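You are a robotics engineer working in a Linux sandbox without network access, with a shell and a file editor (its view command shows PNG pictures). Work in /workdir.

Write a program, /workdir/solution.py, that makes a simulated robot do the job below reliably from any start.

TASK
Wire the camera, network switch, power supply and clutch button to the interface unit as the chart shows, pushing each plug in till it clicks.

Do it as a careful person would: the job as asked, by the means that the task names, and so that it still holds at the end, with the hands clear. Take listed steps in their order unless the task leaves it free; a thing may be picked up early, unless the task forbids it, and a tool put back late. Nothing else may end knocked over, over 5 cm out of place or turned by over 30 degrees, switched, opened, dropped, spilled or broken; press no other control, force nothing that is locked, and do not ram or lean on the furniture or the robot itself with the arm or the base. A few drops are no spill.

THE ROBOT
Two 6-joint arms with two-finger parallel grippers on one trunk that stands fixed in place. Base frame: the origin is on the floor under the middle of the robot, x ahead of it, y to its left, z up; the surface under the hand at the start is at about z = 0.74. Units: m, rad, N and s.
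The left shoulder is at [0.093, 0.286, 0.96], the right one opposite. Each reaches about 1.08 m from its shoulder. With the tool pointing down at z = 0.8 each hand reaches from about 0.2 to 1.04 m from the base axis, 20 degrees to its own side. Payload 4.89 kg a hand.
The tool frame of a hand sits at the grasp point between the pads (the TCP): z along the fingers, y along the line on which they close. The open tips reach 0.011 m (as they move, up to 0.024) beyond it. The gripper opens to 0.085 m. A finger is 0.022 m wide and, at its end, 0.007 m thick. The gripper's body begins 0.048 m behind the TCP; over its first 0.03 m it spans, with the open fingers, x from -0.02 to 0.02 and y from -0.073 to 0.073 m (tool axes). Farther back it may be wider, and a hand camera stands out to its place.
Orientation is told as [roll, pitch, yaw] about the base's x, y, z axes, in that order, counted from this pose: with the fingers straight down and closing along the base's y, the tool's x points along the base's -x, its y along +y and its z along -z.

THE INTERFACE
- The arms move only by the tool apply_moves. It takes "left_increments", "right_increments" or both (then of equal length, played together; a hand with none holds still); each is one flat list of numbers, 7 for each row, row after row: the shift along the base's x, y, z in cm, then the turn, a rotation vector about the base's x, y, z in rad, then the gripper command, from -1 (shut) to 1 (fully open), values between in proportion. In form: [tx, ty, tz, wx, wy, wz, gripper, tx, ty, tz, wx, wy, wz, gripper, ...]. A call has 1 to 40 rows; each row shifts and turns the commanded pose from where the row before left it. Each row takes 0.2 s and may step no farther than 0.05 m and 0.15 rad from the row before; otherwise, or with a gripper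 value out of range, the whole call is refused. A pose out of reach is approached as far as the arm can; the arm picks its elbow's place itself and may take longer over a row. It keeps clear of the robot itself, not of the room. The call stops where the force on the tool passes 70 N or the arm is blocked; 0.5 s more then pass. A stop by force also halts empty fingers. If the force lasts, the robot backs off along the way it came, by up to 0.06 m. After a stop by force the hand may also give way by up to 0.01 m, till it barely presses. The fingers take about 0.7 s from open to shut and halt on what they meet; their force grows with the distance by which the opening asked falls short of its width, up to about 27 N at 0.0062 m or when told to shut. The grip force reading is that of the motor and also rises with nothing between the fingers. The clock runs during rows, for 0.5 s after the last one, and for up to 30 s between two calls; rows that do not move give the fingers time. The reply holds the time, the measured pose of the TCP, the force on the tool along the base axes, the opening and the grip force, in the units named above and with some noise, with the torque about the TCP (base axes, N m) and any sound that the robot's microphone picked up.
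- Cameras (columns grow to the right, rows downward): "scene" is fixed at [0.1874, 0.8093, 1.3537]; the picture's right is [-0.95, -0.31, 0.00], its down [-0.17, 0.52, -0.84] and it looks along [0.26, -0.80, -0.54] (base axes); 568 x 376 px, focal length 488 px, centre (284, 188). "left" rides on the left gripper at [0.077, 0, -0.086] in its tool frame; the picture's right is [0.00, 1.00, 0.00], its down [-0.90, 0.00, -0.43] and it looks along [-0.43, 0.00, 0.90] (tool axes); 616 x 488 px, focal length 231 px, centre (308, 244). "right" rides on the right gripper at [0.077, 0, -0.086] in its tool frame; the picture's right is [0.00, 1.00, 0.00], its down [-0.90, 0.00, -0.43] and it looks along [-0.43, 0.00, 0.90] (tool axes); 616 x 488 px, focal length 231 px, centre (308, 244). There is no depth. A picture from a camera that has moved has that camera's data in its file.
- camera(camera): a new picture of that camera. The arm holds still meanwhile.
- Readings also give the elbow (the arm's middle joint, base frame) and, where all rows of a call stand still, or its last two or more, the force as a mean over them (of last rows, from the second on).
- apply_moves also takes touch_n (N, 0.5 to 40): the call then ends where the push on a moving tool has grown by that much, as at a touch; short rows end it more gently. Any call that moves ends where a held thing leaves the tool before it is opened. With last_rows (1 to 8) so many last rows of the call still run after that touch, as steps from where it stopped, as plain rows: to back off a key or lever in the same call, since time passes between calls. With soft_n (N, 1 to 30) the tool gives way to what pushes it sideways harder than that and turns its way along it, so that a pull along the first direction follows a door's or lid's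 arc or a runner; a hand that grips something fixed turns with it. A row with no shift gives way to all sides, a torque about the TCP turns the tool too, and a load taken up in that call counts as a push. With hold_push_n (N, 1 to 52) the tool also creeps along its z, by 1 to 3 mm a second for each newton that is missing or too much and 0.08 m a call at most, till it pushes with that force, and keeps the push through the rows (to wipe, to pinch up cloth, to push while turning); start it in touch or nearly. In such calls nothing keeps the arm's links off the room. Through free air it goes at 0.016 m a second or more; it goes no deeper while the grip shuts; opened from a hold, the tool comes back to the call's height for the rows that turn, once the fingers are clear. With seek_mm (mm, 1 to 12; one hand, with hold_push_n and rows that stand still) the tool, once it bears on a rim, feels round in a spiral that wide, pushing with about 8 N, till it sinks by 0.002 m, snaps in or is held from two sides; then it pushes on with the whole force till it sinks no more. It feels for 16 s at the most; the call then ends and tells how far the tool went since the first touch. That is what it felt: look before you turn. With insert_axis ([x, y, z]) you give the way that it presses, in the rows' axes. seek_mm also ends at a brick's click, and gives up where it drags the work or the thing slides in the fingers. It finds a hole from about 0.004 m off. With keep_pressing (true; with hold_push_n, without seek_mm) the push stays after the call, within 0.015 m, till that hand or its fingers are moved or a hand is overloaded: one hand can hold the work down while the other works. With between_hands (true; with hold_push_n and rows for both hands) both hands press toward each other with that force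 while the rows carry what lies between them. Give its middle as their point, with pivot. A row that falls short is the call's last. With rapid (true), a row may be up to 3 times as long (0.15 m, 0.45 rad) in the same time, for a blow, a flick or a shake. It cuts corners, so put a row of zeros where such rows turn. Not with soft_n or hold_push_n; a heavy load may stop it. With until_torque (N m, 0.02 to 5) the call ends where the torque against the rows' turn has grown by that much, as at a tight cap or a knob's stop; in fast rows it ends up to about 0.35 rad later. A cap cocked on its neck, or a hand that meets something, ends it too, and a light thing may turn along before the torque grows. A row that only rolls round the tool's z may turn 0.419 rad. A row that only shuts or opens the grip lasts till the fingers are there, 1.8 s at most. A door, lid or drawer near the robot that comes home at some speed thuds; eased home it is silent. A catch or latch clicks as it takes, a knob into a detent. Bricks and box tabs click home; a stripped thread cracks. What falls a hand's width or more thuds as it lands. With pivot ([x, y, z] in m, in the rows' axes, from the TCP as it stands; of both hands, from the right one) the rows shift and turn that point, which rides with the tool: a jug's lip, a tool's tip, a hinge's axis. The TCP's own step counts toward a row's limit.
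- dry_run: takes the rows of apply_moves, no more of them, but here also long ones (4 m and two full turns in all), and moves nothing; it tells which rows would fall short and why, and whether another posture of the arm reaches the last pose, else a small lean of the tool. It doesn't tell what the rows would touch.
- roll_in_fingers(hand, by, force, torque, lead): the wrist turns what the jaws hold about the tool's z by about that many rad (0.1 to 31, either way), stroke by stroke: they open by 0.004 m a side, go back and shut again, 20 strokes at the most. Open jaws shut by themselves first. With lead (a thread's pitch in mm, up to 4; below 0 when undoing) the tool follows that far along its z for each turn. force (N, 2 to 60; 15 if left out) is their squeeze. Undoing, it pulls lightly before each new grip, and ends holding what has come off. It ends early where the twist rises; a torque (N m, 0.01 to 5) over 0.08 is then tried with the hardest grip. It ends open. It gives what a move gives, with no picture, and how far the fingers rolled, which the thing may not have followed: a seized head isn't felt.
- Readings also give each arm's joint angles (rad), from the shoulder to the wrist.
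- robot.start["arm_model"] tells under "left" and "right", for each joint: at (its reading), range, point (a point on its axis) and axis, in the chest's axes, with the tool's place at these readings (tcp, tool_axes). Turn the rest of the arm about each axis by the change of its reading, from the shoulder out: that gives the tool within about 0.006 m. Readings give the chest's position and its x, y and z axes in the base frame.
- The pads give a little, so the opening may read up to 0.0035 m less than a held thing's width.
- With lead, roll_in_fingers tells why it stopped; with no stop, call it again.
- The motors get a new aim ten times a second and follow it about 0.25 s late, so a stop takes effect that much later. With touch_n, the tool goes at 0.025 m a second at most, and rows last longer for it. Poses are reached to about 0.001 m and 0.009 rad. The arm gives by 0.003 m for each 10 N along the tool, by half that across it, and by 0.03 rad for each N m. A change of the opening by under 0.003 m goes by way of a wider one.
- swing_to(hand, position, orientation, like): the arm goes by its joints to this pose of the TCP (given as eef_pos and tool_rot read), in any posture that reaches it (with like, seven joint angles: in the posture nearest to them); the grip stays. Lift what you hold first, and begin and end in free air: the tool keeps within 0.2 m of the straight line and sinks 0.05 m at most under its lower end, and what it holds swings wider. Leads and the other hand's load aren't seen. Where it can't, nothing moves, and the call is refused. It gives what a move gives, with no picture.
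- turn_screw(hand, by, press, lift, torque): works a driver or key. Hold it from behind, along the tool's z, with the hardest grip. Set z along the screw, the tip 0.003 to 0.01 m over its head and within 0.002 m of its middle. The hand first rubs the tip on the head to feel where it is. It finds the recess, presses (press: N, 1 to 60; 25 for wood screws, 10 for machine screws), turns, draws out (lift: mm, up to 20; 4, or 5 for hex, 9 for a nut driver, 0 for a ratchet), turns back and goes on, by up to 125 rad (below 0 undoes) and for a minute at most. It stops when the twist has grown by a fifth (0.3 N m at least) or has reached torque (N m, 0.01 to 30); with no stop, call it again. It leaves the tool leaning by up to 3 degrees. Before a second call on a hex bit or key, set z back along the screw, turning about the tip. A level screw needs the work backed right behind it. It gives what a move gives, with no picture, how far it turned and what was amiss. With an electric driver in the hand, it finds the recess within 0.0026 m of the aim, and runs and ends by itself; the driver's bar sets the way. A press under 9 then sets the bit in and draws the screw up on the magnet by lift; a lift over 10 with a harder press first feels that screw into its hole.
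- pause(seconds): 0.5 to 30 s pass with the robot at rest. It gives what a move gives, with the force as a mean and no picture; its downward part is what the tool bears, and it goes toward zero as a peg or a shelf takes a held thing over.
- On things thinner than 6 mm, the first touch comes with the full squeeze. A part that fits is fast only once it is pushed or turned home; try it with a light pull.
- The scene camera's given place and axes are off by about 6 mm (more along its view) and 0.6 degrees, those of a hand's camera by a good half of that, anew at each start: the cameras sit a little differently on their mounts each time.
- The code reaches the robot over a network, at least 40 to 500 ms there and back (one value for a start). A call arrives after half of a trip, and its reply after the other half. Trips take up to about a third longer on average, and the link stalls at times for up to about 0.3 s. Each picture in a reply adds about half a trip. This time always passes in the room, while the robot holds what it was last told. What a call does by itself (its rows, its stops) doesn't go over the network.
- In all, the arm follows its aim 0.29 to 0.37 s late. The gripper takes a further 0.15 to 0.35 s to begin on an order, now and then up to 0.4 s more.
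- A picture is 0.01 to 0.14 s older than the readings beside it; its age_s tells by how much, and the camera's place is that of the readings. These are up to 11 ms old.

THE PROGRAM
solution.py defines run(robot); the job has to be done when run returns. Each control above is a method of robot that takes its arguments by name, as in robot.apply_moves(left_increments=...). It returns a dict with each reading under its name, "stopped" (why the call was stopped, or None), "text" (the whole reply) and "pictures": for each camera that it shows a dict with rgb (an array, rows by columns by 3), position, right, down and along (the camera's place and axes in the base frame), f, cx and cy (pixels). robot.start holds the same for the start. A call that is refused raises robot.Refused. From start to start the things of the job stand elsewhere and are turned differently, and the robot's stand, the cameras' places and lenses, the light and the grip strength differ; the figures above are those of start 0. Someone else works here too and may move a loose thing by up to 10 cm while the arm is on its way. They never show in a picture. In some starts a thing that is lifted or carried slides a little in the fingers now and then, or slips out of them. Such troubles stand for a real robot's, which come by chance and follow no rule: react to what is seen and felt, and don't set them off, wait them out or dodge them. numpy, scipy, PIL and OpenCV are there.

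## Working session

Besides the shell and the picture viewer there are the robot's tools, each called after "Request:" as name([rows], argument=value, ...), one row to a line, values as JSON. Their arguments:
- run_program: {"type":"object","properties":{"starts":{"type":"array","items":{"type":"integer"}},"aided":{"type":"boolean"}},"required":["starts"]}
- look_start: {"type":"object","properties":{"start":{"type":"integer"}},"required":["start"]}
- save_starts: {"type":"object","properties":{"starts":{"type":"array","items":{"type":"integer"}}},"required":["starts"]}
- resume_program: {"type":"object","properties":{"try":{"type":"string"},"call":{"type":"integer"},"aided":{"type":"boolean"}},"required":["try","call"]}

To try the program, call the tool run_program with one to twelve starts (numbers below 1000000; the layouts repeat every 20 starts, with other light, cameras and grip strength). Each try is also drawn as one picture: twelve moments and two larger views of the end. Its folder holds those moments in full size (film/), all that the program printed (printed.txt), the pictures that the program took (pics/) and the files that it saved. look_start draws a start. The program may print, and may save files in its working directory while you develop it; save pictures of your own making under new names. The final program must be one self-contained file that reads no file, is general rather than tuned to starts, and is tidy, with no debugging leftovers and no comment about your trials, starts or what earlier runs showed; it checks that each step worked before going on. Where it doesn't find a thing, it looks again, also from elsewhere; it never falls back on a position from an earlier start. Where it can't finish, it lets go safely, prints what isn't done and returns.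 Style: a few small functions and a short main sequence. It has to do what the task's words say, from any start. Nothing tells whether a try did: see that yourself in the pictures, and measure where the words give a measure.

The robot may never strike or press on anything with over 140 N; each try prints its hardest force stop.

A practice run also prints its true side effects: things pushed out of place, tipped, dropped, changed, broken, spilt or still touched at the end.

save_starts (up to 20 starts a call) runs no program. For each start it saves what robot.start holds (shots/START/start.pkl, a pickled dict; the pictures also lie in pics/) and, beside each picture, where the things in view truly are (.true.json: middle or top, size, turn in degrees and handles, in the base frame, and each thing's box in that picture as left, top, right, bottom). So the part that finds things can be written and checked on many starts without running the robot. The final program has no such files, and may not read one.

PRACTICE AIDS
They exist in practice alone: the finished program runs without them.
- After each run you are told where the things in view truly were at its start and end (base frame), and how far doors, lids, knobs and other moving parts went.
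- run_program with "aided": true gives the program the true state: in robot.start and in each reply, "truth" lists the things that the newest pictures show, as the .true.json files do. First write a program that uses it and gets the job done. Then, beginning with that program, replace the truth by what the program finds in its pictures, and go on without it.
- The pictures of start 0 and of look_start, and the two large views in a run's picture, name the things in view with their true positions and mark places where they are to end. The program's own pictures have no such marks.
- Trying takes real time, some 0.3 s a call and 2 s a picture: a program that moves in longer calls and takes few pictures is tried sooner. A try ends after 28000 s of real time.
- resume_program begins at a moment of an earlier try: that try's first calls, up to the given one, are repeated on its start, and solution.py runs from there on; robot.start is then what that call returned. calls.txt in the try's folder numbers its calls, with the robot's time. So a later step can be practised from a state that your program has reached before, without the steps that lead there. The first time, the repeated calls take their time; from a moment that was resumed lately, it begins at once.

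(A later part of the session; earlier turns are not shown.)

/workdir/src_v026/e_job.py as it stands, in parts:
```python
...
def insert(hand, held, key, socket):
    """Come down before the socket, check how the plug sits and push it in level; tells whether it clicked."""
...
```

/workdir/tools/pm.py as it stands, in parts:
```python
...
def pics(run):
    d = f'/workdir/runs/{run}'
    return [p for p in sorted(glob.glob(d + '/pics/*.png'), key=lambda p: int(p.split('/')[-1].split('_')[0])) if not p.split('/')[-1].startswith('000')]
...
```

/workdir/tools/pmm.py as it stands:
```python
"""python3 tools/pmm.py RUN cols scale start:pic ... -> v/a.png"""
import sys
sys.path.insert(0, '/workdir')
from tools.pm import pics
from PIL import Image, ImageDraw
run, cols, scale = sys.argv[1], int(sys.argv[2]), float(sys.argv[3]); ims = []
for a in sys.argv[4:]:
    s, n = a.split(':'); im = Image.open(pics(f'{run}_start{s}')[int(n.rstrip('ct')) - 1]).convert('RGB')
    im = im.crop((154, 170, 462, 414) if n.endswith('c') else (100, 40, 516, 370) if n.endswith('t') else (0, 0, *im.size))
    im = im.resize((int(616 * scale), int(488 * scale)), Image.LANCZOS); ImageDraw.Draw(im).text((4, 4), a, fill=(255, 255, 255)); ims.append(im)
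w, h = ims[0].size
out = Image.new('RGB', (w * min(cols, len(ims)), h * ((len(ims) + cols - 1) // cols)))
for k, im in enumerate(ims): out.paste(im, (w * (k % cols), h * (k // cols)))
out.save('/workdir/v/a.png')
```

Request:
run_program(starts=[102,103,105,107,110,114,115,117,100,111,112,118], aided=false)

```text
start 102: the program ran to its end; ended at 563 s after 300 calls; force stops 0; side effects: none; picture: runs/026_start102/film.png
truly, at the start (base frame, m): blue lead middle [0.484, -0.334, 0.743]; blue plug middle [0.427, -0.18, 0.747], turned 28.0 degrees; blue plug middle [0.384, -0.206, 0.747], turned 30.0 degrees; yellow lead middle [0.473, -0.318, 0.745]; yellow plug middle [0.572, -0.225, 0.747], turned -33.0 degrees; yellow plug middle [0.531, -0.195, 0.747], turned -37.0 degrees; red lead middle [0.425, 0.108, 0.743]; red plug middle [0.423, -0.025, 0.747], turned 169.0 degrees; red plug middle [0.374, -0.015, 0.747], turned 168.0 degrees; green lead middle [0.568, 0.072, 0.743]; green plug middle [0.55, -0.097, 0.747], turned 146.0 degrees; green plug middle [0.509, -0.068, 0.747], turned 146.0 degrees; wiring chart middle [0.878, -0.285, 0.873], turned -95.0 degrees; thumb nut middle [0.58, -0.68, 0.747], turned -90.0 degrees
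truly, at the end (base frame, m): blue lead middle [0.53, 0.04, 0.764]; blue plug middle [0.599, 0.225, 0.78], turned -89.0 degrees; blue plug middle [0.599, -0.074, 0.781], turned -91.0 degrees; yellow lead middle [0.474, 0.037, 0.756]; yellow plug middle [0.601, -0.022, 0.78], turned -90.0 degrees; yellow plug middle [0.602, 0.1, 0.78], turned -90.0 degrees; red lead middle [0.472, -0.241, 0.758]; red plug middle [0.599, -0.178, 0.78], turned -90.0 degrees; red plug middle [0.6, -0.3, 0.78], turned -90.0 degrees; green lead middle [0.467, -0.291, 0.757]; green plug middle [0.602, -0.126, 0.78], turned -90.0 degrees; green plug middle [0.602, -0.425, 0.78], turned -90.0 degrees; new pinion middle [0.45, -0.75, 0.751], turned -90.0 degrees; thumb nut middle [0.58, -0.68, 0.747], turned -90.0 degrees; thumb nut middle [0.58, -0.74, 0.747], turned -90.0 degrees; toothed slide middle [0.425, -0.851, 0.76], turned -90.0 degrees

start 103: the program ran to its end; ended at 575 s after 300 calls; force stops 0; side effects: none; picture: runs/026_start103/film.png
truly, at the start (base frame, m): blue lead middle [0.309, -0.261, 0.743]; blue plug middle [0.341, -0.101, 0.747], turned -3.0 degrees; blue plug middle [0.291, -0.099, 0.747], turned -3.0 degrees; yellow lead middle [0.374, -0.14, 0.743]; yellow plug middle [0.389, -0.028, 0.747], turned -26.0 degrees; yellow plug middle [0.344, -0.006, 0.747], turned -26.0 degrees; red lead middle [0.291, 0.229, 0.743]; red plug middle [0.309, 0.096, 0.747], turned 177.0 degrees; red plug middle [0.259, 0.099, 0.747], turned 177.0 degrees; green lead middle [0.391, 0.328, 0.743]; green plug middle [0.447, 0.171, 0.747], turned -169.0 degrees; green plug middle [0.397, 0.162, 0.747], turned -169.0 degrees; wiring chart middle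 [0.818, 0.023, 0.873], turned -88.0 degrees
truly, at the end (base frame, m): blue lead middle [0.357, 0.225, 0.756]; blue plug middle [0.499, 0.076, 0.78], turned -91.0 degrees; blue plug middle [0.499, 0.374, 0.78], turned -88.0 degrees; yellow lead middle [0.384, 0.156, 0.758]; yellow plug middle [0.502, 0.128, 0.78], turned -90.0 degrees; yellow plug middle [0.502, 0.25, 0.78], turned -90.0 degrees; red lead middle [0.372, -0.087, 0.766]; red plug middle [0.5, -0.15, 0.781], turned 90.0 degrees; red plug middle [0.5, -0.028, 0.781], turned 90.0 degrees; green lead middle [0.357, -0.117, 0.755]; green plug middle [0.502, 0.024, 0.78], turned -90.0 degrees; green plug middle [0.502, -0.275, 0.78], turned -90.0 degrees; thumb nut middle [0.48, -0.59, 0.747], turned -90.0 degrees; new pinion middle [0.35, -0.6, 0.751], turned -90.0 degrees; thumb nut middle [0.48, -0.53, 0.747], turned -90.0 degrees; toothed slide middle [0.325, -0.701, 0.76], turned -90.0 degrees

start 105: the program ran to its end; ended at 647 s after 326 calls; force stops 0; side effects: none; picture: runs/026_start105/film.png
truly, at the start (base frame, m): blue lead middle [0.366, -0.222, 0.743]; blue plug middle [0.425, -0.069, 0.747], turned -12.0 degrees; blue plug middle [0.376, -0.059, 0.747], turned -12.0 degrees; yellow lead middle [0.557, -0.173, 0.743]; yellow plug middle [0.541, -0.037, 0.747], turned 22.0 degrees; yellow plug middle [0.495, -0.056, 0.747], turned 22.0 degrees; red lead middle [0.377, 0.229, 0.743]; red plug middle [0.414, 0.1, 0.747], turned -175.0 degrees; red plug middle [0.364, 0.095, 0.747], turned -175.0 degrees; green lead middle [0.446, 0.397, 0.743]; green plug middle [0.558, 0.274, 0.747], turned -146.0 degrees; green plug middle [0.516, 0.246, 0.747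], turned -146.0 degrees
truly, at the end (base frame, m): blue lead middle [0.46, 0.275, 0.757]; blue plug middle [0.599, 0.127, 0.779], turned -93.0 degrees; blue plug middle [0.599, 0.425, 0.78], turned -90.0 degrees; yellow lead middle [0.49, 0.233, 0.762]; yellow plug middle [0.601, 0.178, 0.78], turned -90.0 degrees; yellow plug middle [0.601, 0.3, 0.78], turned -90.0 degrees; red lead middle [0.472, -0.04, 0.758]; red plug middle [0.6, 0.022, 0.78], turned -90.0 degrees; red plug middle [0.6, -0.1, 0.78], turned -91.0 degrees; green lead middle [0.457, -0.071, 0.757]; green plug middle [0.602, 0.074, 0.78], turned -90.0 degrees; green plug middle [0.602, -0.225, 0.78], turned -90.0 degrees; toothed slide middle [0.425, -0.651, 0.76], turned -90.0 degrees; new pinion middle [0.45, -0.55, 0.751], turned -90.0 degrees; thumb nut middle [0.58, -0.54, 0.747], turned -90.0 degrees; toothed slide middle [0.435, -0.769, 0.76], turned 90.0 degrees

start 107: the program ran to its end; ended at 610 s after 304 calls; force stops 0; side effects: none; picture: runs/026_start107/film.png
truly, at the start (base frame, m): blue lead middle [0.382, -0.268, 0.743]; blue plug middle [0.352, -0.107, 0.747], turned 19.0 degrees; blue plug middle [0.305, -0.124, 0.747], turned 19.0 degrees; yellow lead middle [0.331, -0.153, 0.747]; yellow plug middle [0.414, -0.049, 0.747], turned -28.0 degrees; yellow plug middle [0.369, -0.025, 0.747], turned -28.0 degrees; red lead middle [0.26, 0.273, 0.743]; red plug middle [0.314, 0.15, 0.747], turned -167.0 degrees; red plug middle [0.265, 0.139, 0.747], turned -167.0 degrees; green lead middle [0.458, 0.315, 0.743]; green plug middle [0.489, 0.152, 0.747], turned -178.0 degrees; green plug middle [0.439, 0.15, 0.747], turned -178.0 degrees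; wiring chart middle [0.764, 0.028, 0.873], turned -88.0 degrees
truly, at the end (base frame, m): blue lead middle [0.358, 0.222, 0.754]; blue plug middle [0.499, 0.076, 0.78], turned -90.0 degrees; blue plug middle [0.499, 0.375, 0.78], turned -90.0 degrees; yellow lead middle [0.372, 0.193, 0.764]; yellow plug middle [0.501, 0.128, 0.78], turned -90.0 degrees; yellow plug middle [0.501, 0.25, 0.78], turned -90.0 degrees; red lead middle [0.372, -0.086, 0.762]; red plug middle [0.5, -0.15, 0.779], turned 90.0 degrees; red plug middle [0.5, -0.028, 0.78], turned 89.0 degrees; green lead middle [0.357, -0.121, 0.758]; green plug middle [0.502, 0.024, 0.78], turned -90.0 degrees; green plug middle [0.502, -0.275, 0.78], turned -90.0 degrees; thumb nut middle [0.48, -0.59, 0.747], turned -90.0 degrees; new pinion middle [0.35, -0.6, 0.751], turned -90.0 degrees; thumb nut middle [0.48, -0.53, 0.747], turned -90.0 degrees; toothed slide middle [0.325, -0.701, 0.76], turned -90.0 degrees

start 110: the program ran to its end; ended at 680 s after 313 calls; force stops 0; side effects: none; picture: runs/026_start110/film.png
truly, at the start (base frame, m): blue lead middle [0.383, -0.303, 0.743]; blue plug middle [0.438, -0.149, 0.747], turned -17.0 degrees; blue plug middle [0.389, -0.14, 0.747], turned -9.0 degrees; yellow lead middle [0.474, -0.259, 0.743]; yellow plug middle [0.548, -0.14, 0.747], turned -26.0 degrees; yellow plug middle [0.491, -0.128, 0.747], turned -21.0 degrees; red lead middle [0.396, 0.117, 0.743]; red plug middle [0.409, -0.016, 0.747], turned 175.0 degrees; red plug middle [0.36, -0.012, 0.747], turned 175.0 degrees; green lead middle [0.511, 0.236, 0.743]; green plug middle [0.546, 0.074, 0.747], turned -176.0 degrees; green plug middle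 [0.496, 0.07, 0.747], turned -176.0 degrees; wiring chart middle [0.878, -0.089, 0.873], turned -92.0 degrees
truly, at the end (base frame, m): blue lead middle [0.457, 0.118, 0.755]; blue plug middle [0.599, -0.024, 0.78], turned -90.0 degrees; blue plug middle [0.599, 0.274, 0.78], turned -88.0 degrees; yellow lead middle [0.473, 0.092, 0.758]; yellow plug middle [0.601, 0.028, 0.78], turned -90.0 degrees; yellow plug middle [0.601, 0.15, 0.78], turned -90.0 degrees; red lead middle [0.472, -0.186, 0.758]; red plug middle [0.6, -0.128, 0.78], turned -89.0 degrees; red plug middle [0.6, -0.25, 0.78], turned -90.0 degrees; green lead middle [0.457, -0.221, 0.757]; green plug middle [0.602, -0.076, 0.78], turned -90.0 degrees; green plug middle [0.602, -0.375, 0.78], turned -90.0 degrees; new pinion middle [0.45, -0.7, 0.751], turned -90.0 degrees; thumb nut middle [0.58, -0.63, 0.747], turned -90.0 degrees; toothed slide middle [0.425, -0.801, 0.76], turned -90.0 degrees; thumb nut middle [0.58, -0.69, 0.747], turned -90.0 degrees

start 114: the program ran to its end; ended at 625 s after 290 calls; force stops 0; side effects: none; picture: runs/026_start114/film.png
truly, at the start (base frame, m): blue lead middle [0.406, -0.269, 0.742]; blue plug middle [0.472, -0.12, 0.747], turned -15.0 degrees; blue plug middle [0.424, -0.107, 0.747], turned -15.0 degrees; yellow lead middle [0.593, -0.291, 0.743]; yellow plug middle [0.603, -0.156, 0.747], turned 7.0 degrees; yellow plug middle [0.553, -0.161, 0.747], turned 7.0 degrees; red lead middle [0.503, 0.283, 0.743]; red plug middle [0.508, 0.15, 0.747], turned 172.0 degrees; red plug middle [0.459, 0.157, 0.747], turned 172.0 degrees; green lead middle [0.597, 0.232, 0.743]; green plug middle [0.608, 0.063, 0.747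], turned 156.0 degrees; green plug middle [0.562, 0.084, 0.747], turned 156.0 degrees; thumb nut middle [0.63, -0.58, 0.747], turned -90.0 degrees; gear cover middle [0.73, -0.59, 0.76], turned -90.0 degrees
truly, at the end (base frame, m): blue lead middle [0.507, 0.174, 0.756]; blue plug middle [0.649, 0.026, 0.78], turned -91.0 degrees; blue plug middle [0.649, 0.324, 0.78], turned -89.0 degrees; yellow lead middle [0.523, 0.136, 0.758]; yellow plug middle [0.651, 0.078, 0.78], turned -90.0 degrees; yellow plug middle [0.651, 0.2, 0.78], turned -90.0 degrees; red lead middle [0.522, -0.135, 0.758]; red plug middle [0.65, -0.078, 0.78], turned -90.0 degrees; red plug middle [0.65, -0.2, 0.78], turned -89.0 degrees; green lead middle [0.507, -0.184, 0.757]; green plug middle [0.652, -0.026, 0.78], turned -90.0 degrees; green plug middle [0.652, -0.325, 0.78], turned -90.0 degrees; new pinion middle [0.5, -0.65, 0.751], turned -90.0 degrees; toothed slide middle [0.475, -0.751, 0.76], turned -90.0 degrees; thumb nut middle [0.63, -0.58, 0.747], turned -90.0 degrees; thumb nut middle [0.63, -0.64, 0.747], turned -90.0 degrees

start 115: the program ran to its end; ended at 640 s after 298 calls; force stops 0; side effects: none; picture: runs/026_start115/film.png
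truly, at the start (base frame, m): blue lead middle [0.499, -0.113, 0.743]; blue plug middle [0.467, 0.051, 0.747], turned 39.0 degrees; blue plug middle [0.428, 0.02, 0.747], turned 39.0 degrees; yellow lead middle [0.62, -0.165, 0.743]; yellow plug middle [0.599, -0.028, 0.747], turned 28.0 degrees; yellow plug middle [0.555, -0.052, 0.747], turned 28.0 degrees; red lead middle [0.416, 0.282, 0.743]; red plug middle [0.486, 0.168, 0.747], turned -159.0 degrees; red plug middle [0.439, 0.15, 0.747], turned -159.0 degrees; green lead middle [0.54, 0.35, 0.743]; green plug middle [0.608, 0.198, 0.747], turned -165.0 degrees; green plug middle [0.56, 0.185, 0.747], turned -165.0 degrees
truly, at the end (base frame, m): blue lead middle [0.507, 0.284, 0.756]; blue plug middle [0.649, 0.126, 0.78], turned -92.0 degrees; blue plug middle [0.649, 0.424, 0.78], turned -87.0 degrees; yellow lead middle [0.523, 0.245, 0.757]; yellow plug middle [0.651, 0.178, 0.78], turned -89.0 degrees; yellow plug middle [0.652, 0.3, 0.78], turned -90.0 degrees; red lead middle [0.522, -0.043, 0.758]; red plug middle [0.65, 0.022, 0.78], turned -90.0 degrees; red plug middle [0.65, -0.1, 0.78], turned -90.0 degrees; green lead middle [0.507, -0.068, 0.755]; green plug middle [0.652, 0.074, 0.78], turned -90.0 degrees; green plug middle [0.652, -0.225, 0.78], turned -90.0 degrees; toothed slide middle [0.475, -0.651, 0.76], turned -90.0 degrees; new pinion middle [0.5, -0.55, 0.751], turned -90.0 degrees; toothed slide middle [0.485, -0.769, 0.76], turned 90.0 degrees; thumb nut middle [0.63, -0.54, 0.747], turned -90.0 degrees

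start 117: the program ran to its end; ended at 1067 s after 494 calls; force stops 0; side effects: none; picture: runs/026_start117/film.png
truly, at the start (base frame, m): blue lead middle [0.44, -0.143, 0.743]; blue plug middle [0.431, 0.02, 0.747], turned 13.0 degrees; blue plug middle [0.382, 0.01, 0.747], turned 14.0 degrees; yellow lead middle [0.518, -0.18, 0.743]; yellow plug middle [0.544, -0.043, 0.747], turned -3.0 degrees; yellow plug middle [0.498, -0.052, 0.747], turned 1.0 degrees; red lead middle [0.354, 0.209, 0.742]; red plug middle [0.413, 0.089, 0.747], turned -164.0 degrees; red plug middle [0.365, 0.076, 0.747], turned -164.0 degrees; green lead middle [0.509, 0.232, 0.743]; green plug middle [0.561, 0.074, 0.747], turned -170.0 degrees; green plug middle [0.511, 0.066, 0.747], turned -170.0 degrees
truly, at the end (base frame, m): blue lead middle [0.458, 0.223, 0.754]; blue plug middle [0.599, 0.077, 0.779], turned -91.0 degrees; blue plug middle [0.599, 0.375, 0.78], turned -90.0 degrees; yellow lead middle [0.473, 0.182, 0.758]; yellow plug middle [0.601, 0.128, 0.78], turned -90.0 degrees; yellow plug middle [0.601, 0.25, 0.78], turned -90.0 degrees; red lead middle [0.473, -0.086, 0.766]; red plug middle [0.6, -0.15, 0.78], turned 90.0 degrees; red plug middle [0.6, -0.028, 0.78], turned 89.0 degrees; green lead middle [0.458, -0.129, 0.759]; green plug middle [0.602, -0.275, 0.78], turned 90.0 degrees; green plug middle [0.602, 0.024, 0.78], turned 90.0 degrees; new pinion middle [0.45, -0.6, 0.751], turned -90.0 degrees; toothed slide middle [0.425, -0.701, 0.76], turned -90.0 degrees; thumb nut middle [0.58, -0.59, 0.747], turned -90.0 degrees; thumb nut middle [0.58, -0.53, 0.747], turned -90.0 degrees

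start 100: the program ran to its end; ended at 635 s after 300 calls; force stops 0; side effects: none; picture: runs/026_start100/film.png
truly, at the start (base frame, m): blue lead middle [0.416, -0.094, 0.743]; blue plug middle [0.387, 0.067, 0.747], turned 19.0 degrees; blue plug middle [0.339, 0.05, 0.747], turned 19.0 degrees; yellow lead middle [0.495, -0.057, 0.743]; yellow plug middle [0.499, 0.078, 0.747], turned 9.0 degrees; yellow plug middle [0.449, 0.071, 0.747], turned 9.0 degrees; red lead middle [0.376, 0.28, 0.743]; red plug middle [0.391, 0.147, 0.747], turned 176.0 degrees; red plug middle [0.341, 0.151, 0.747], turned 176.0 degrees; green lead middle [0.5, 0.353, 0.743]; green plug middle [0.539, 0.191, 0.747], turned -175.0 degrees; green plug middle [0.489, 0.187, 0.747], turned -175.0 degrees; wiring chart middle [0.837, 0.067, 0.873], turned -84.0 degrees
truly, at the end (base frame, m): blue lead middle [0.408, 0.269, 0.756]; blue plug middle [0.55, 0.126, 0.78], turned -90.0 degrees; blue plug middle [0.549, 0.424, 0.781], turned -89.0 degrees; yellow lead middle [0.423, 0.244, 0.76]; yellow plug middle [0.552, 0.178, 0.78], turned -90.0 degrees; yellow plug middle [0.552, 0.3, 0.78], turned -90.0 degrees; red lead middle [0.422, -0.034, 0.757]; red plug middle [0.55, 0.022, 0.78], turned -90.0 degrees; red plug middle [0.55, -0.1, 0.78], turned -90.0 degrees; green lead middle [0.407, -0.071, 0.757]; green plug middle [0.552, 0.074, 0.78], turned -90.0 degrees; green plug middle [0.552, -0.225, 0.78], turned -90.0 degrees; toothed slide middle [0.375, -0.651, 0.76], turned -90.0 degrees; new pinion middle [0.4, -0.55, 0.751], turned -90.0 degrees; thumb nut middle [0.53, -0.54, 0.747], turned -90.0 degrees; thumb nut middle [0.53, -0.48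, 0.747], turned -90.0 degrees

start 111: the program ran to its end; ended at 1388 s after 717 calls; force stops 0; side effects: none; picture: runs/026_start111/film.png
truly, at the start (base frame, m): blue lead middle [0.527, -0.259, 0.744]; blue plug middle [0.482, -0.101, 0.747], turned 17.0 degrees; blue plug middle [0.44, -0.123, 0.747], turned 26.0 degrees; yellow lead middle [0.544, -0.219, 0.743]; yellow plug middle [0.611, -0.104, 0.747], turned -13.0 degrees; yellow plug middle [0.565, -0.083, 0.747], turned -19.0 degrees; red lead middle [0.424, 0.147, 0.743]; red plug middle [0.483, 0.027, 0.747], turned -165.0 degrees; red plug middle [0.435, 0.014, 0.747], turned -165.0 degrees; green lead middle [0.563, 0.166, 0.743]; green plug middle [0.609, 0.007, 0.747], turned -173.0 degrees; green plug middle [0.559, 0.001, 0.747], turned -173.0 degrees
truly, at the end (base frame, m): blue lead middle [0.597, 0.157, 0.779]; blue plug middle [0.649, 0.325, 0.781], turned 90.0 degrees; blue plug middle [0.649, 0.026, 0.781], turned -90.0 degrees; yellow lead middle [0.529, 0.111, 0.764]; yellow plug middle [0.65, 0.078, 0.78], turned -91.0 degrees; yellow plug middle [0.651, 0.2, 0.78], turned -90.0 degrees; red lead middle [0.524, -0.136, 0.756]; red plug middle [0.65, -0.078, 0.78], turned -90.0 degrees; red plug middle [0.65, -0.2, 0.78], turned -90.0 degrees; green lead middle [0.555, -0.186, 0.76]; green plug middle [0.652, -0.026, 0.78], turned -90.0 degrees; green plug middle [0.652, -0.325, 0.78], turned -89.0 degrees; new pinion middle [0.5, -0.65, 0.751], turned -90.0 degrees; toothed slide middle [0.475, -0.751, 0.76], turned -90.0 degrees; thumb nut middle [0.63, -0.58, 0.747], turned -90.0 degrees; thumb nut middle [0.63, -0.64, 0.747], turned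 -90.0 degrees

start 112: the program ran to its end; ended at 589 s after 293 calls; force stops 0; side effects: none; picture: runs/026_start112/film.png
truly, at the start (base frame, m): blue lead middle [0.435, -0.139, 0.743]; blue plug middle [0.382, 0.016, 0.747], turned 28.0 degrees; blue plug middle [0.338, -0.008, 0.747], turned 28.0 degrees; yellow lead middle [0.529, -0.2, 0.75]; yellow plug middle [0.506, -0.064, 0.747], turned 31.0 degrees; yellow plug middle [0.463, -0.09, 0.747], turned 31.0 degrees; red lead middle [0.414, 0.329, 0.743]; red plug middle [0.463, 0.205, 0.747], turned -169.0 degrees; red plug middle [0.414, 0.196, 0.747], turned -169.0 degrees; green lead middle [0.484, 0.212, 0.743]; green plug middle [0.512, 0.045, 0.747], turned 168.0 degrees; green plug middle [0.463, 0.055, 0.747], turned 168.0 degrees; wiring chart middle [0.82, -0.091, 0.873], turned -89.0 degrees
truly, at the end (base frame, m): blue lead middle [0.408, 0.223, 0.755]; blue plug middle [0.55, 0.076, 0.78], turned -90.0 degrees; blue plug middle [0.549, 0.374, 0.78], turned -88.0 degrees; yellow lead middle [0.53, 0.202, 0.816]; yellow plug middle [0.551, 0.128, 0.78], turned -91.0 degrees; yellow plug middle [0.551, 0.25, 0.781], turned -90.0 degrees; red lead middle [0.422, -0.085, 0.758]; red plug middle [0.549, -0.028, 0.781], turned -91.0 degrees; red plug middle [0.55, -0.15, 0.78], turned -90.0 degrees; green lead middle [0.408, -0.145, 0.757]; green plug middle [0.552, 0.024, 0.78], turned -90.0 degrees; green plug middle [0.552, -0.275, 0.78], turned -90.0 degrees; new pinion middle [0.4, -0.6, 0.751], turned -90.0 degrees; toothed slide middle [0.375, -0.701, 0.76], turned -90.0 degrees; thumb nut middle [0.53, -0.59, 0.747], turned -90.0 degrees; thumb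 nut middle [0.53, -0.53, 0.747], turned -90.0 degrees

start 118: the program ran to its end; ended at 742 s after 315 calls; force stops 0; side effects: none; picture: runs/026_start118/film.png
truly, at the start (base frame, m): blue lead middle [0.395, -0.224, 0.743]; blue plug middle [0.379, -0.062, 0.747], turned 14.0 degrees; blue plug middle [0.331, -0.074, 0.747], turned 15.0 degrees; yellow lead middle [0.43, -0.325, 0.744]; yellow plug middle [0.515, -0.216, 0.747], turned -27.0 degrees; yellow plug middle [0.459, -0.194, 0.747], turned -27.0 degrees; red lead middle [0.393, 0.184, 0.743]; red plug middle [0.376, 0.052, 0.747], turned 164.0 degrees; red plug middle [0.328, 0.066, 0.747], turned 161.0 degrees; green lead middle [0.466, 0.167, 0.743]; green plug middle [0.47, 0.002, 0.747], turned 178.0 degrees; green plug middle [0.42, 0.007, 0.747], turned 174.0 degrees; wiring chart middle [0.825, -0.062, 0.873], turned -96.0 degrees
truly, at the end (base frame, m): blue lead middle [0.408, 0.175, 0.754]; blue plug middle [0.549, 0.027, 0.78], turned -92.0 degrees; blue plug middle [0.549, 0.324, 0.78], turned -89.0 degrees; yellow lead middle [0.422, 0.137, 0.759]; yellow plug middle [0.551, 0.078, 0.78], turned -90.0 degrees; yellow plug middle [0.552, 0.2, 0.78], turned -90.0 degrees; red lead middle [0.446, -0.155, 0.758]; red plug middle [0.55, -0.078, 0.779], turned -90.0 degrees; red plug middle [0.55, -0.2, 0.78], turned -90.0 degrees; green lead middle [0.426, -0.183, 0.769]; green plug middle [0.552, -0.026, 0.78], turned 90.0 degrees; green plug middle [0.552, -0.325, 0.78], turned 90.0 degrees; new pinion middle [0.4, -0.65, 0.751], turned -90.0 degrees; thumb nut middle [0.53, -0.58, 0.747], turned -90.0 degrees; thumb nut middle [0.53, -0.64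, 0.747], turned -90.0 degrees; toothed slide middle [0.375, -0.751, 0.76], turned -90.0 degrees
```

```bash
cd /workdir; cat runs/026_start*/printed.txt; cat > tools/sheet.py <<'EOF'
"""python3 tools/sheet.py RUN_startN first last cols scale -> v/a.png"""
import sys
sys.path.insert(0, '/workdir')
from tools.pm import pics
from PIL import Image, ImageDraw
ps = pics(sys.argv[1]); a, b, cols, scale = int(sys.argv[2]), int(sys.argv[3]), int(sys.argv[4]), float(sys.argv[5]); ims = []
for n in range(a, min(b, len(ps)) + 1):
    im = Image.open(ps[n - 1]).convert('RGB').crop((40, 0, 576, 380)); im = im.resize((int(536 * scale), int(380 * scale)), Image.LANCZOS)
    ImageDraw.Draw(im).text((4, 4), str(n), fill=(255, 255, 255)); ims.append(im)
w, h = ims[0].size
out = Image.new('RGB', (w * cols, h * ((len(ims) + cols - 1) // cols)))
for k, im in enumerate(ims): out.paste(im, (w * (k % cols), h * (k // cols)))
out.save('/workdir/v/a.png'); print(len(ps))
EOF
for s in 102 103 105 107 110 114 115 117 100 111 112 118; do echo -n "$s:$(ls runs/026_start$s/pics/*.png | wc -l) "; done; python3 tools/sheet.py 026_start111 20 55 6 0.6
```

```text
102:72 103:63 105:70 107:67 110:65 114:63 115:65 117:93 100:65 111:205 112:63 118:68 202
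```

View /workdir/v/a.png

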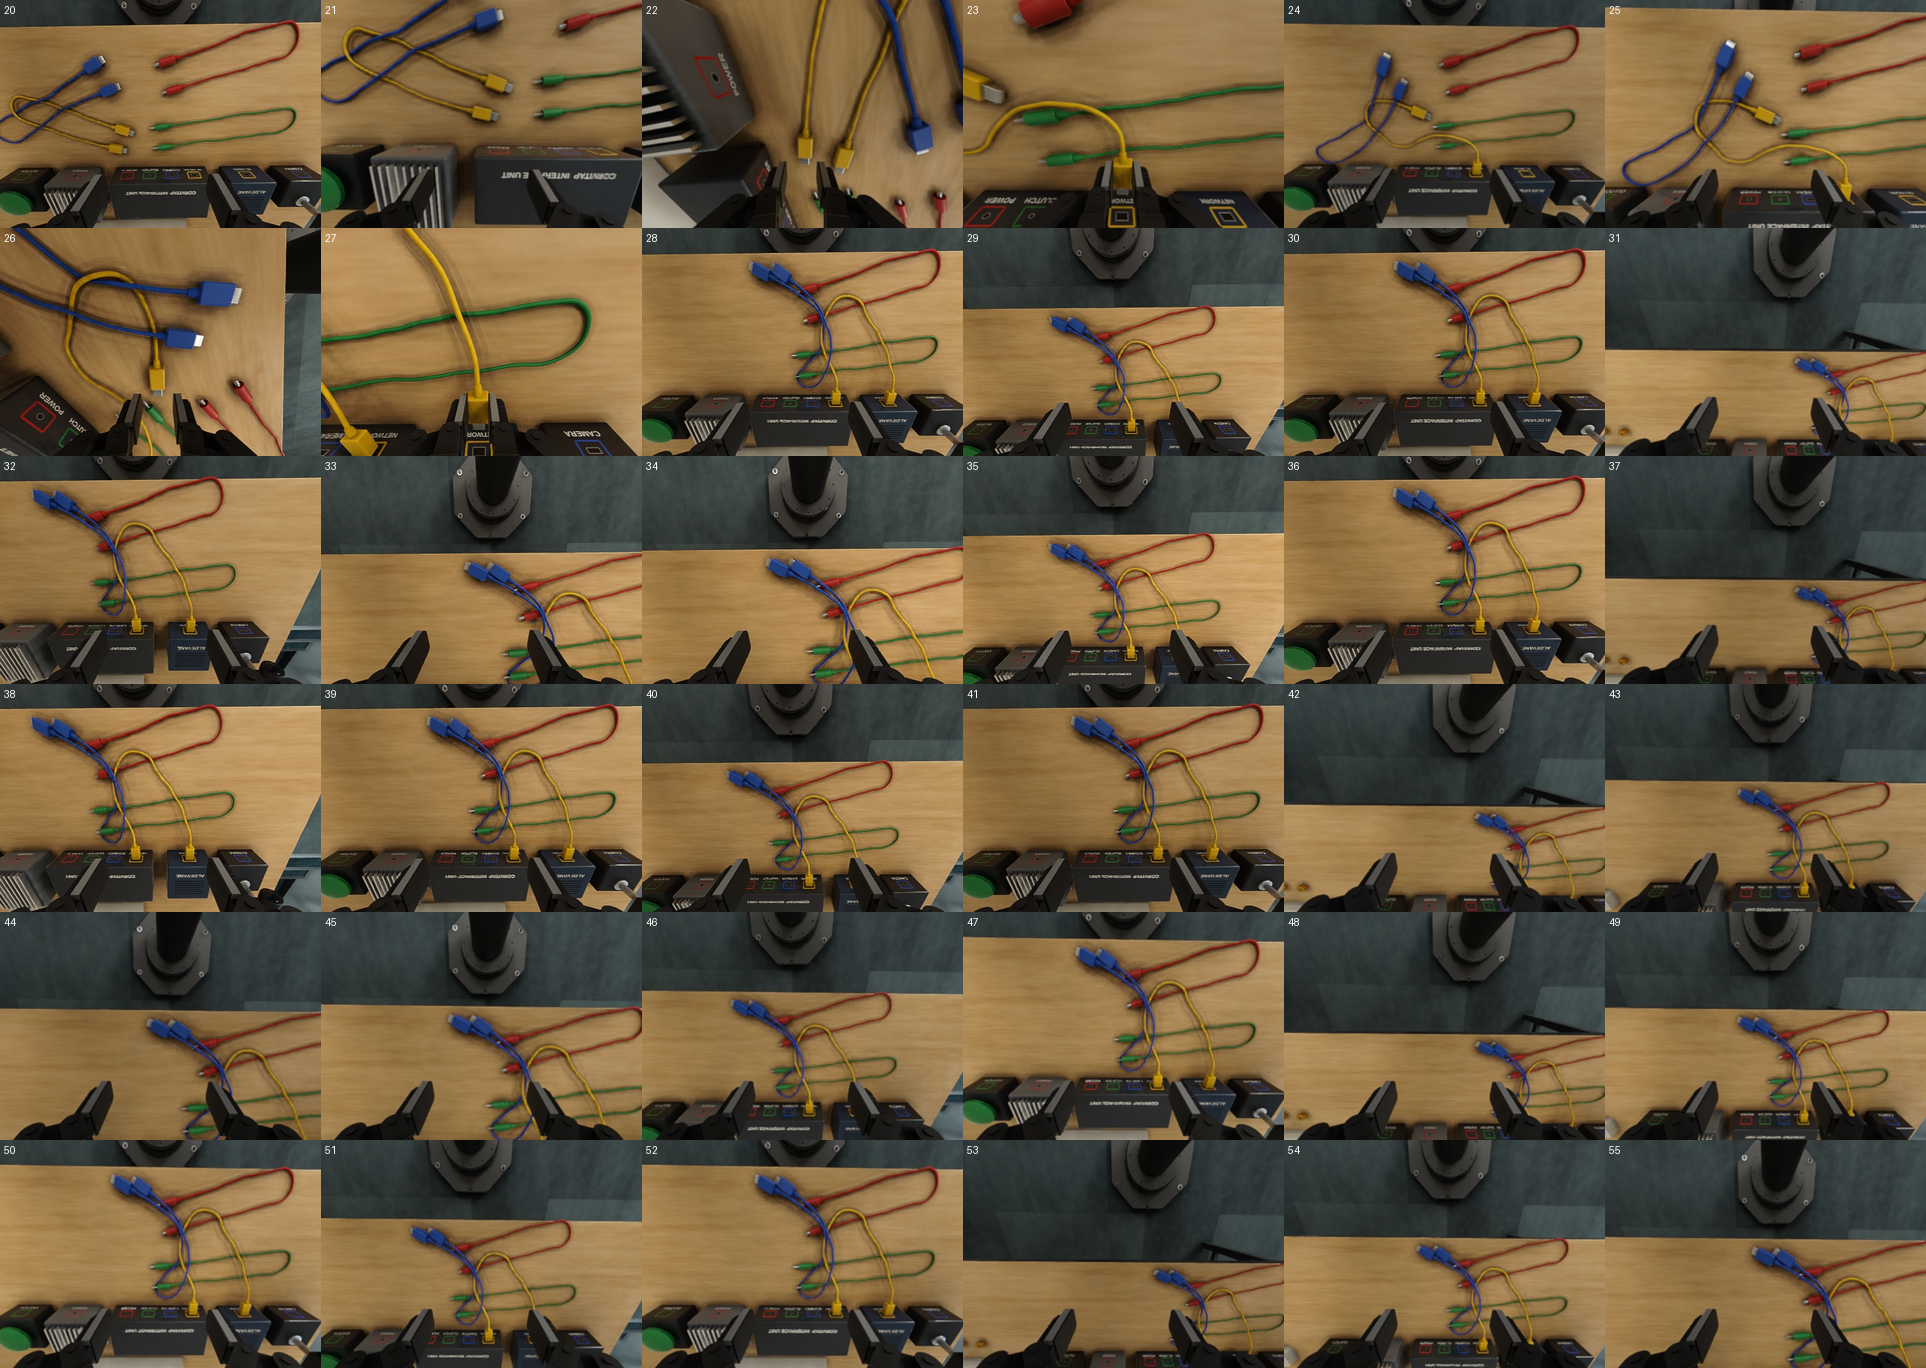

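```bash
cd /workdir && python3 tools/sheet.py 026_start111 128 202 10 0.37 && cp v/a.png v/b.png && python3 tools/pmm.py 026 3 1.0 111:28 111:33 111:32
```

```text
202
```

View /workdir/v/b.png

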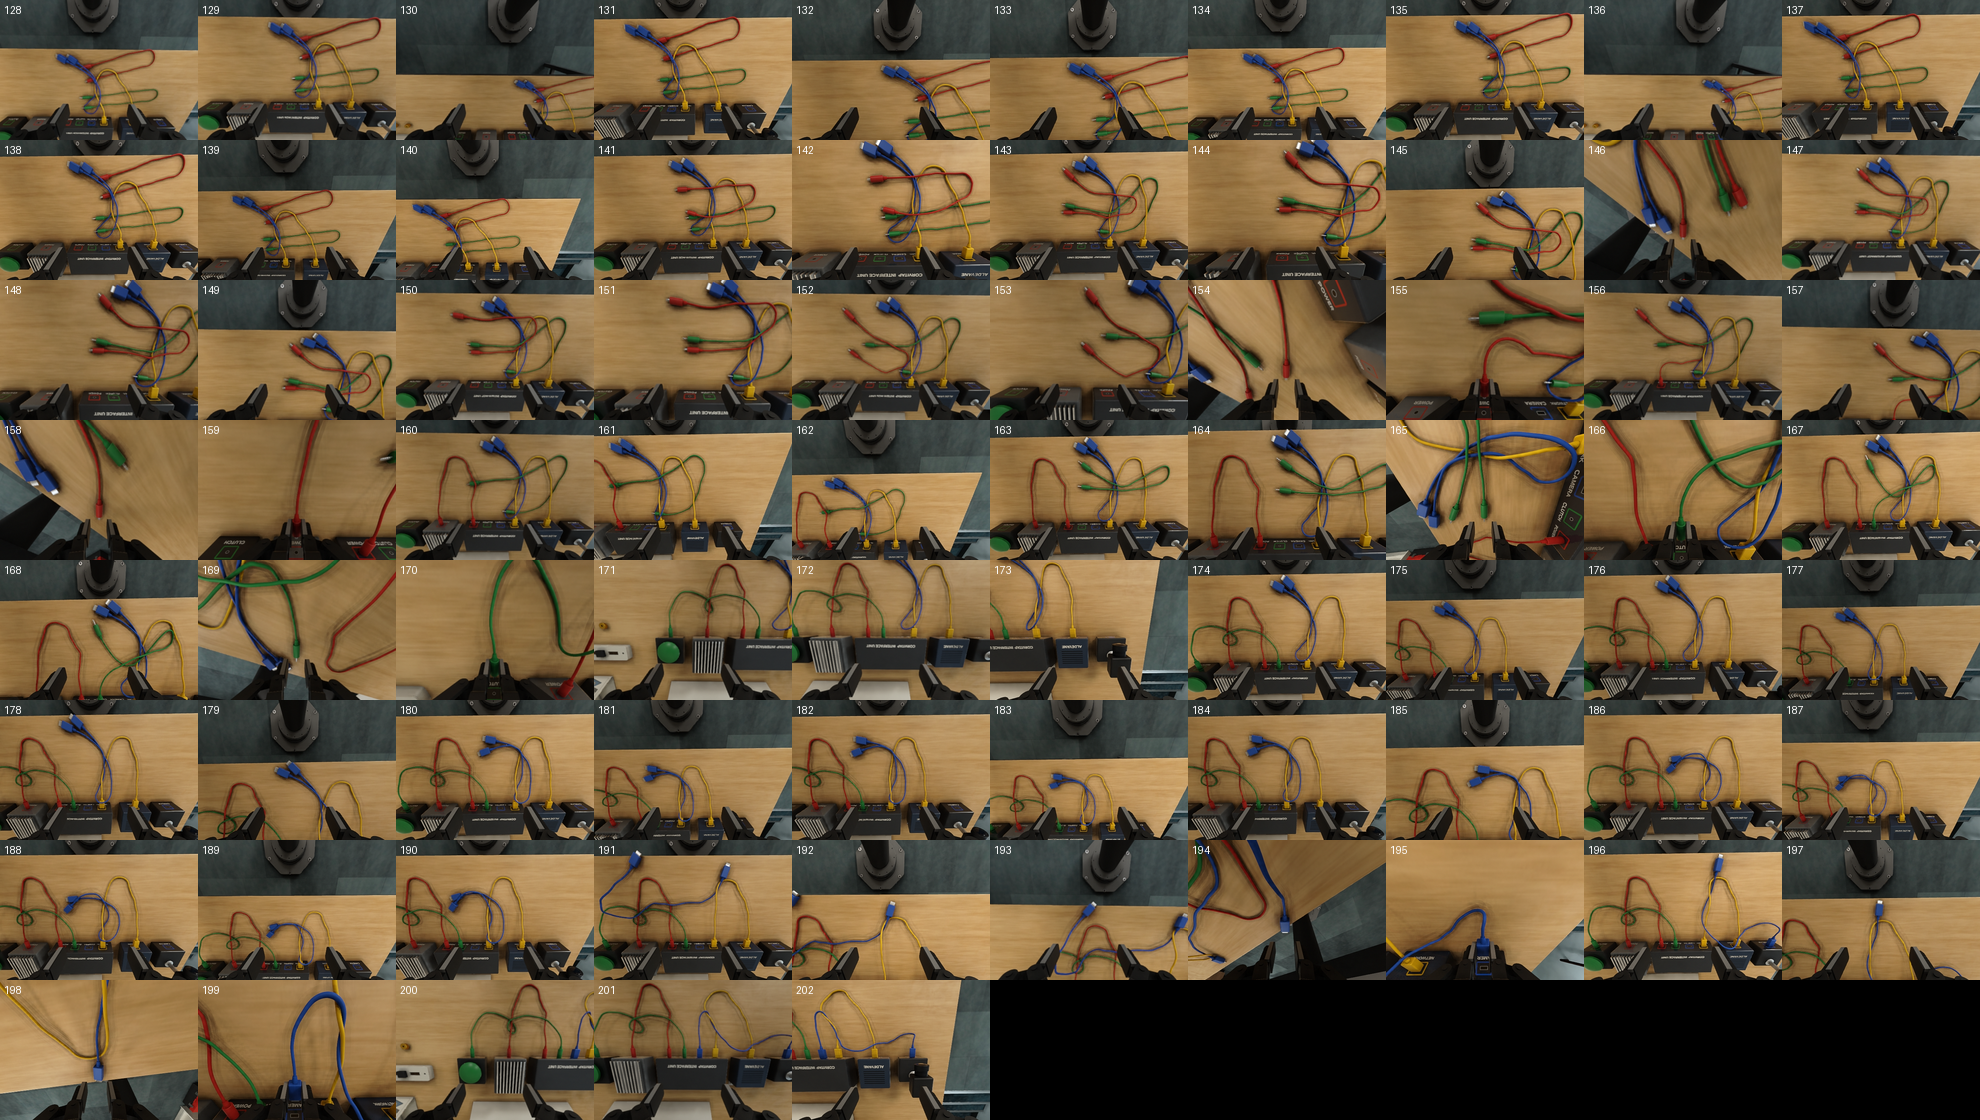

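View /workdir/v/a.png

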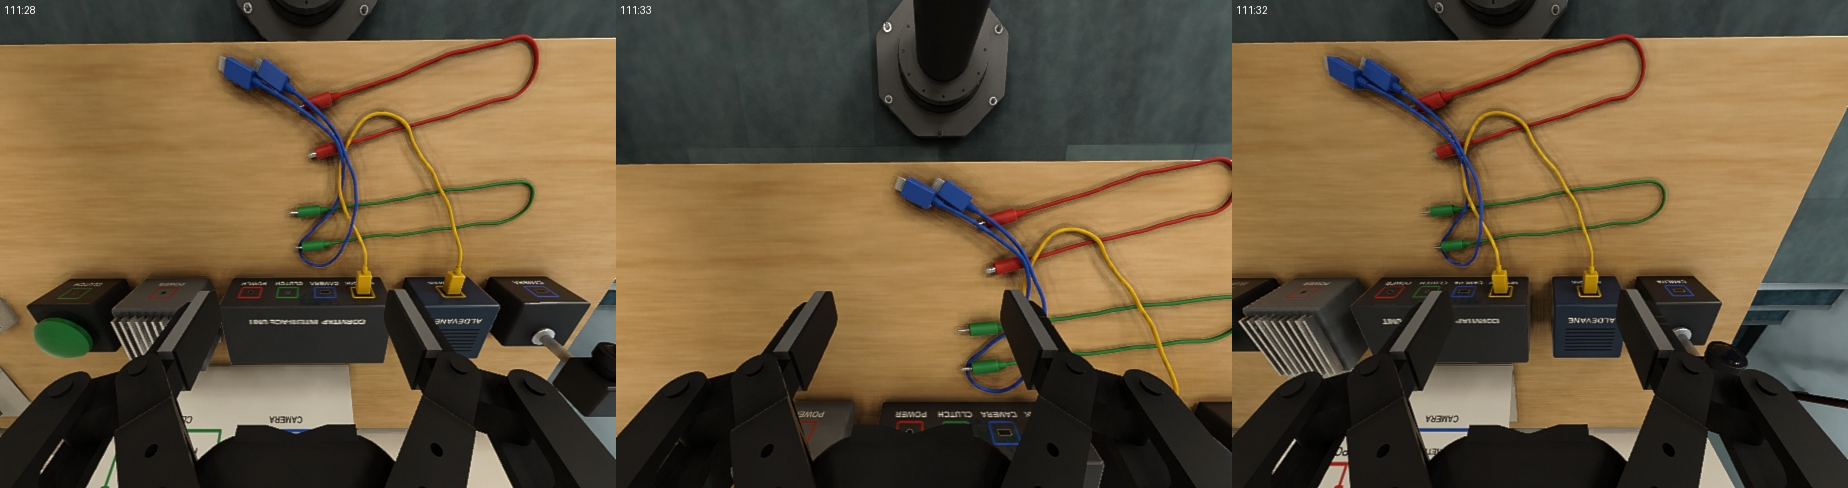

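```bash
cd /workdir && python3 tools/sheet.py 026_start117 20 88 9 0.41
```

```text
90
```

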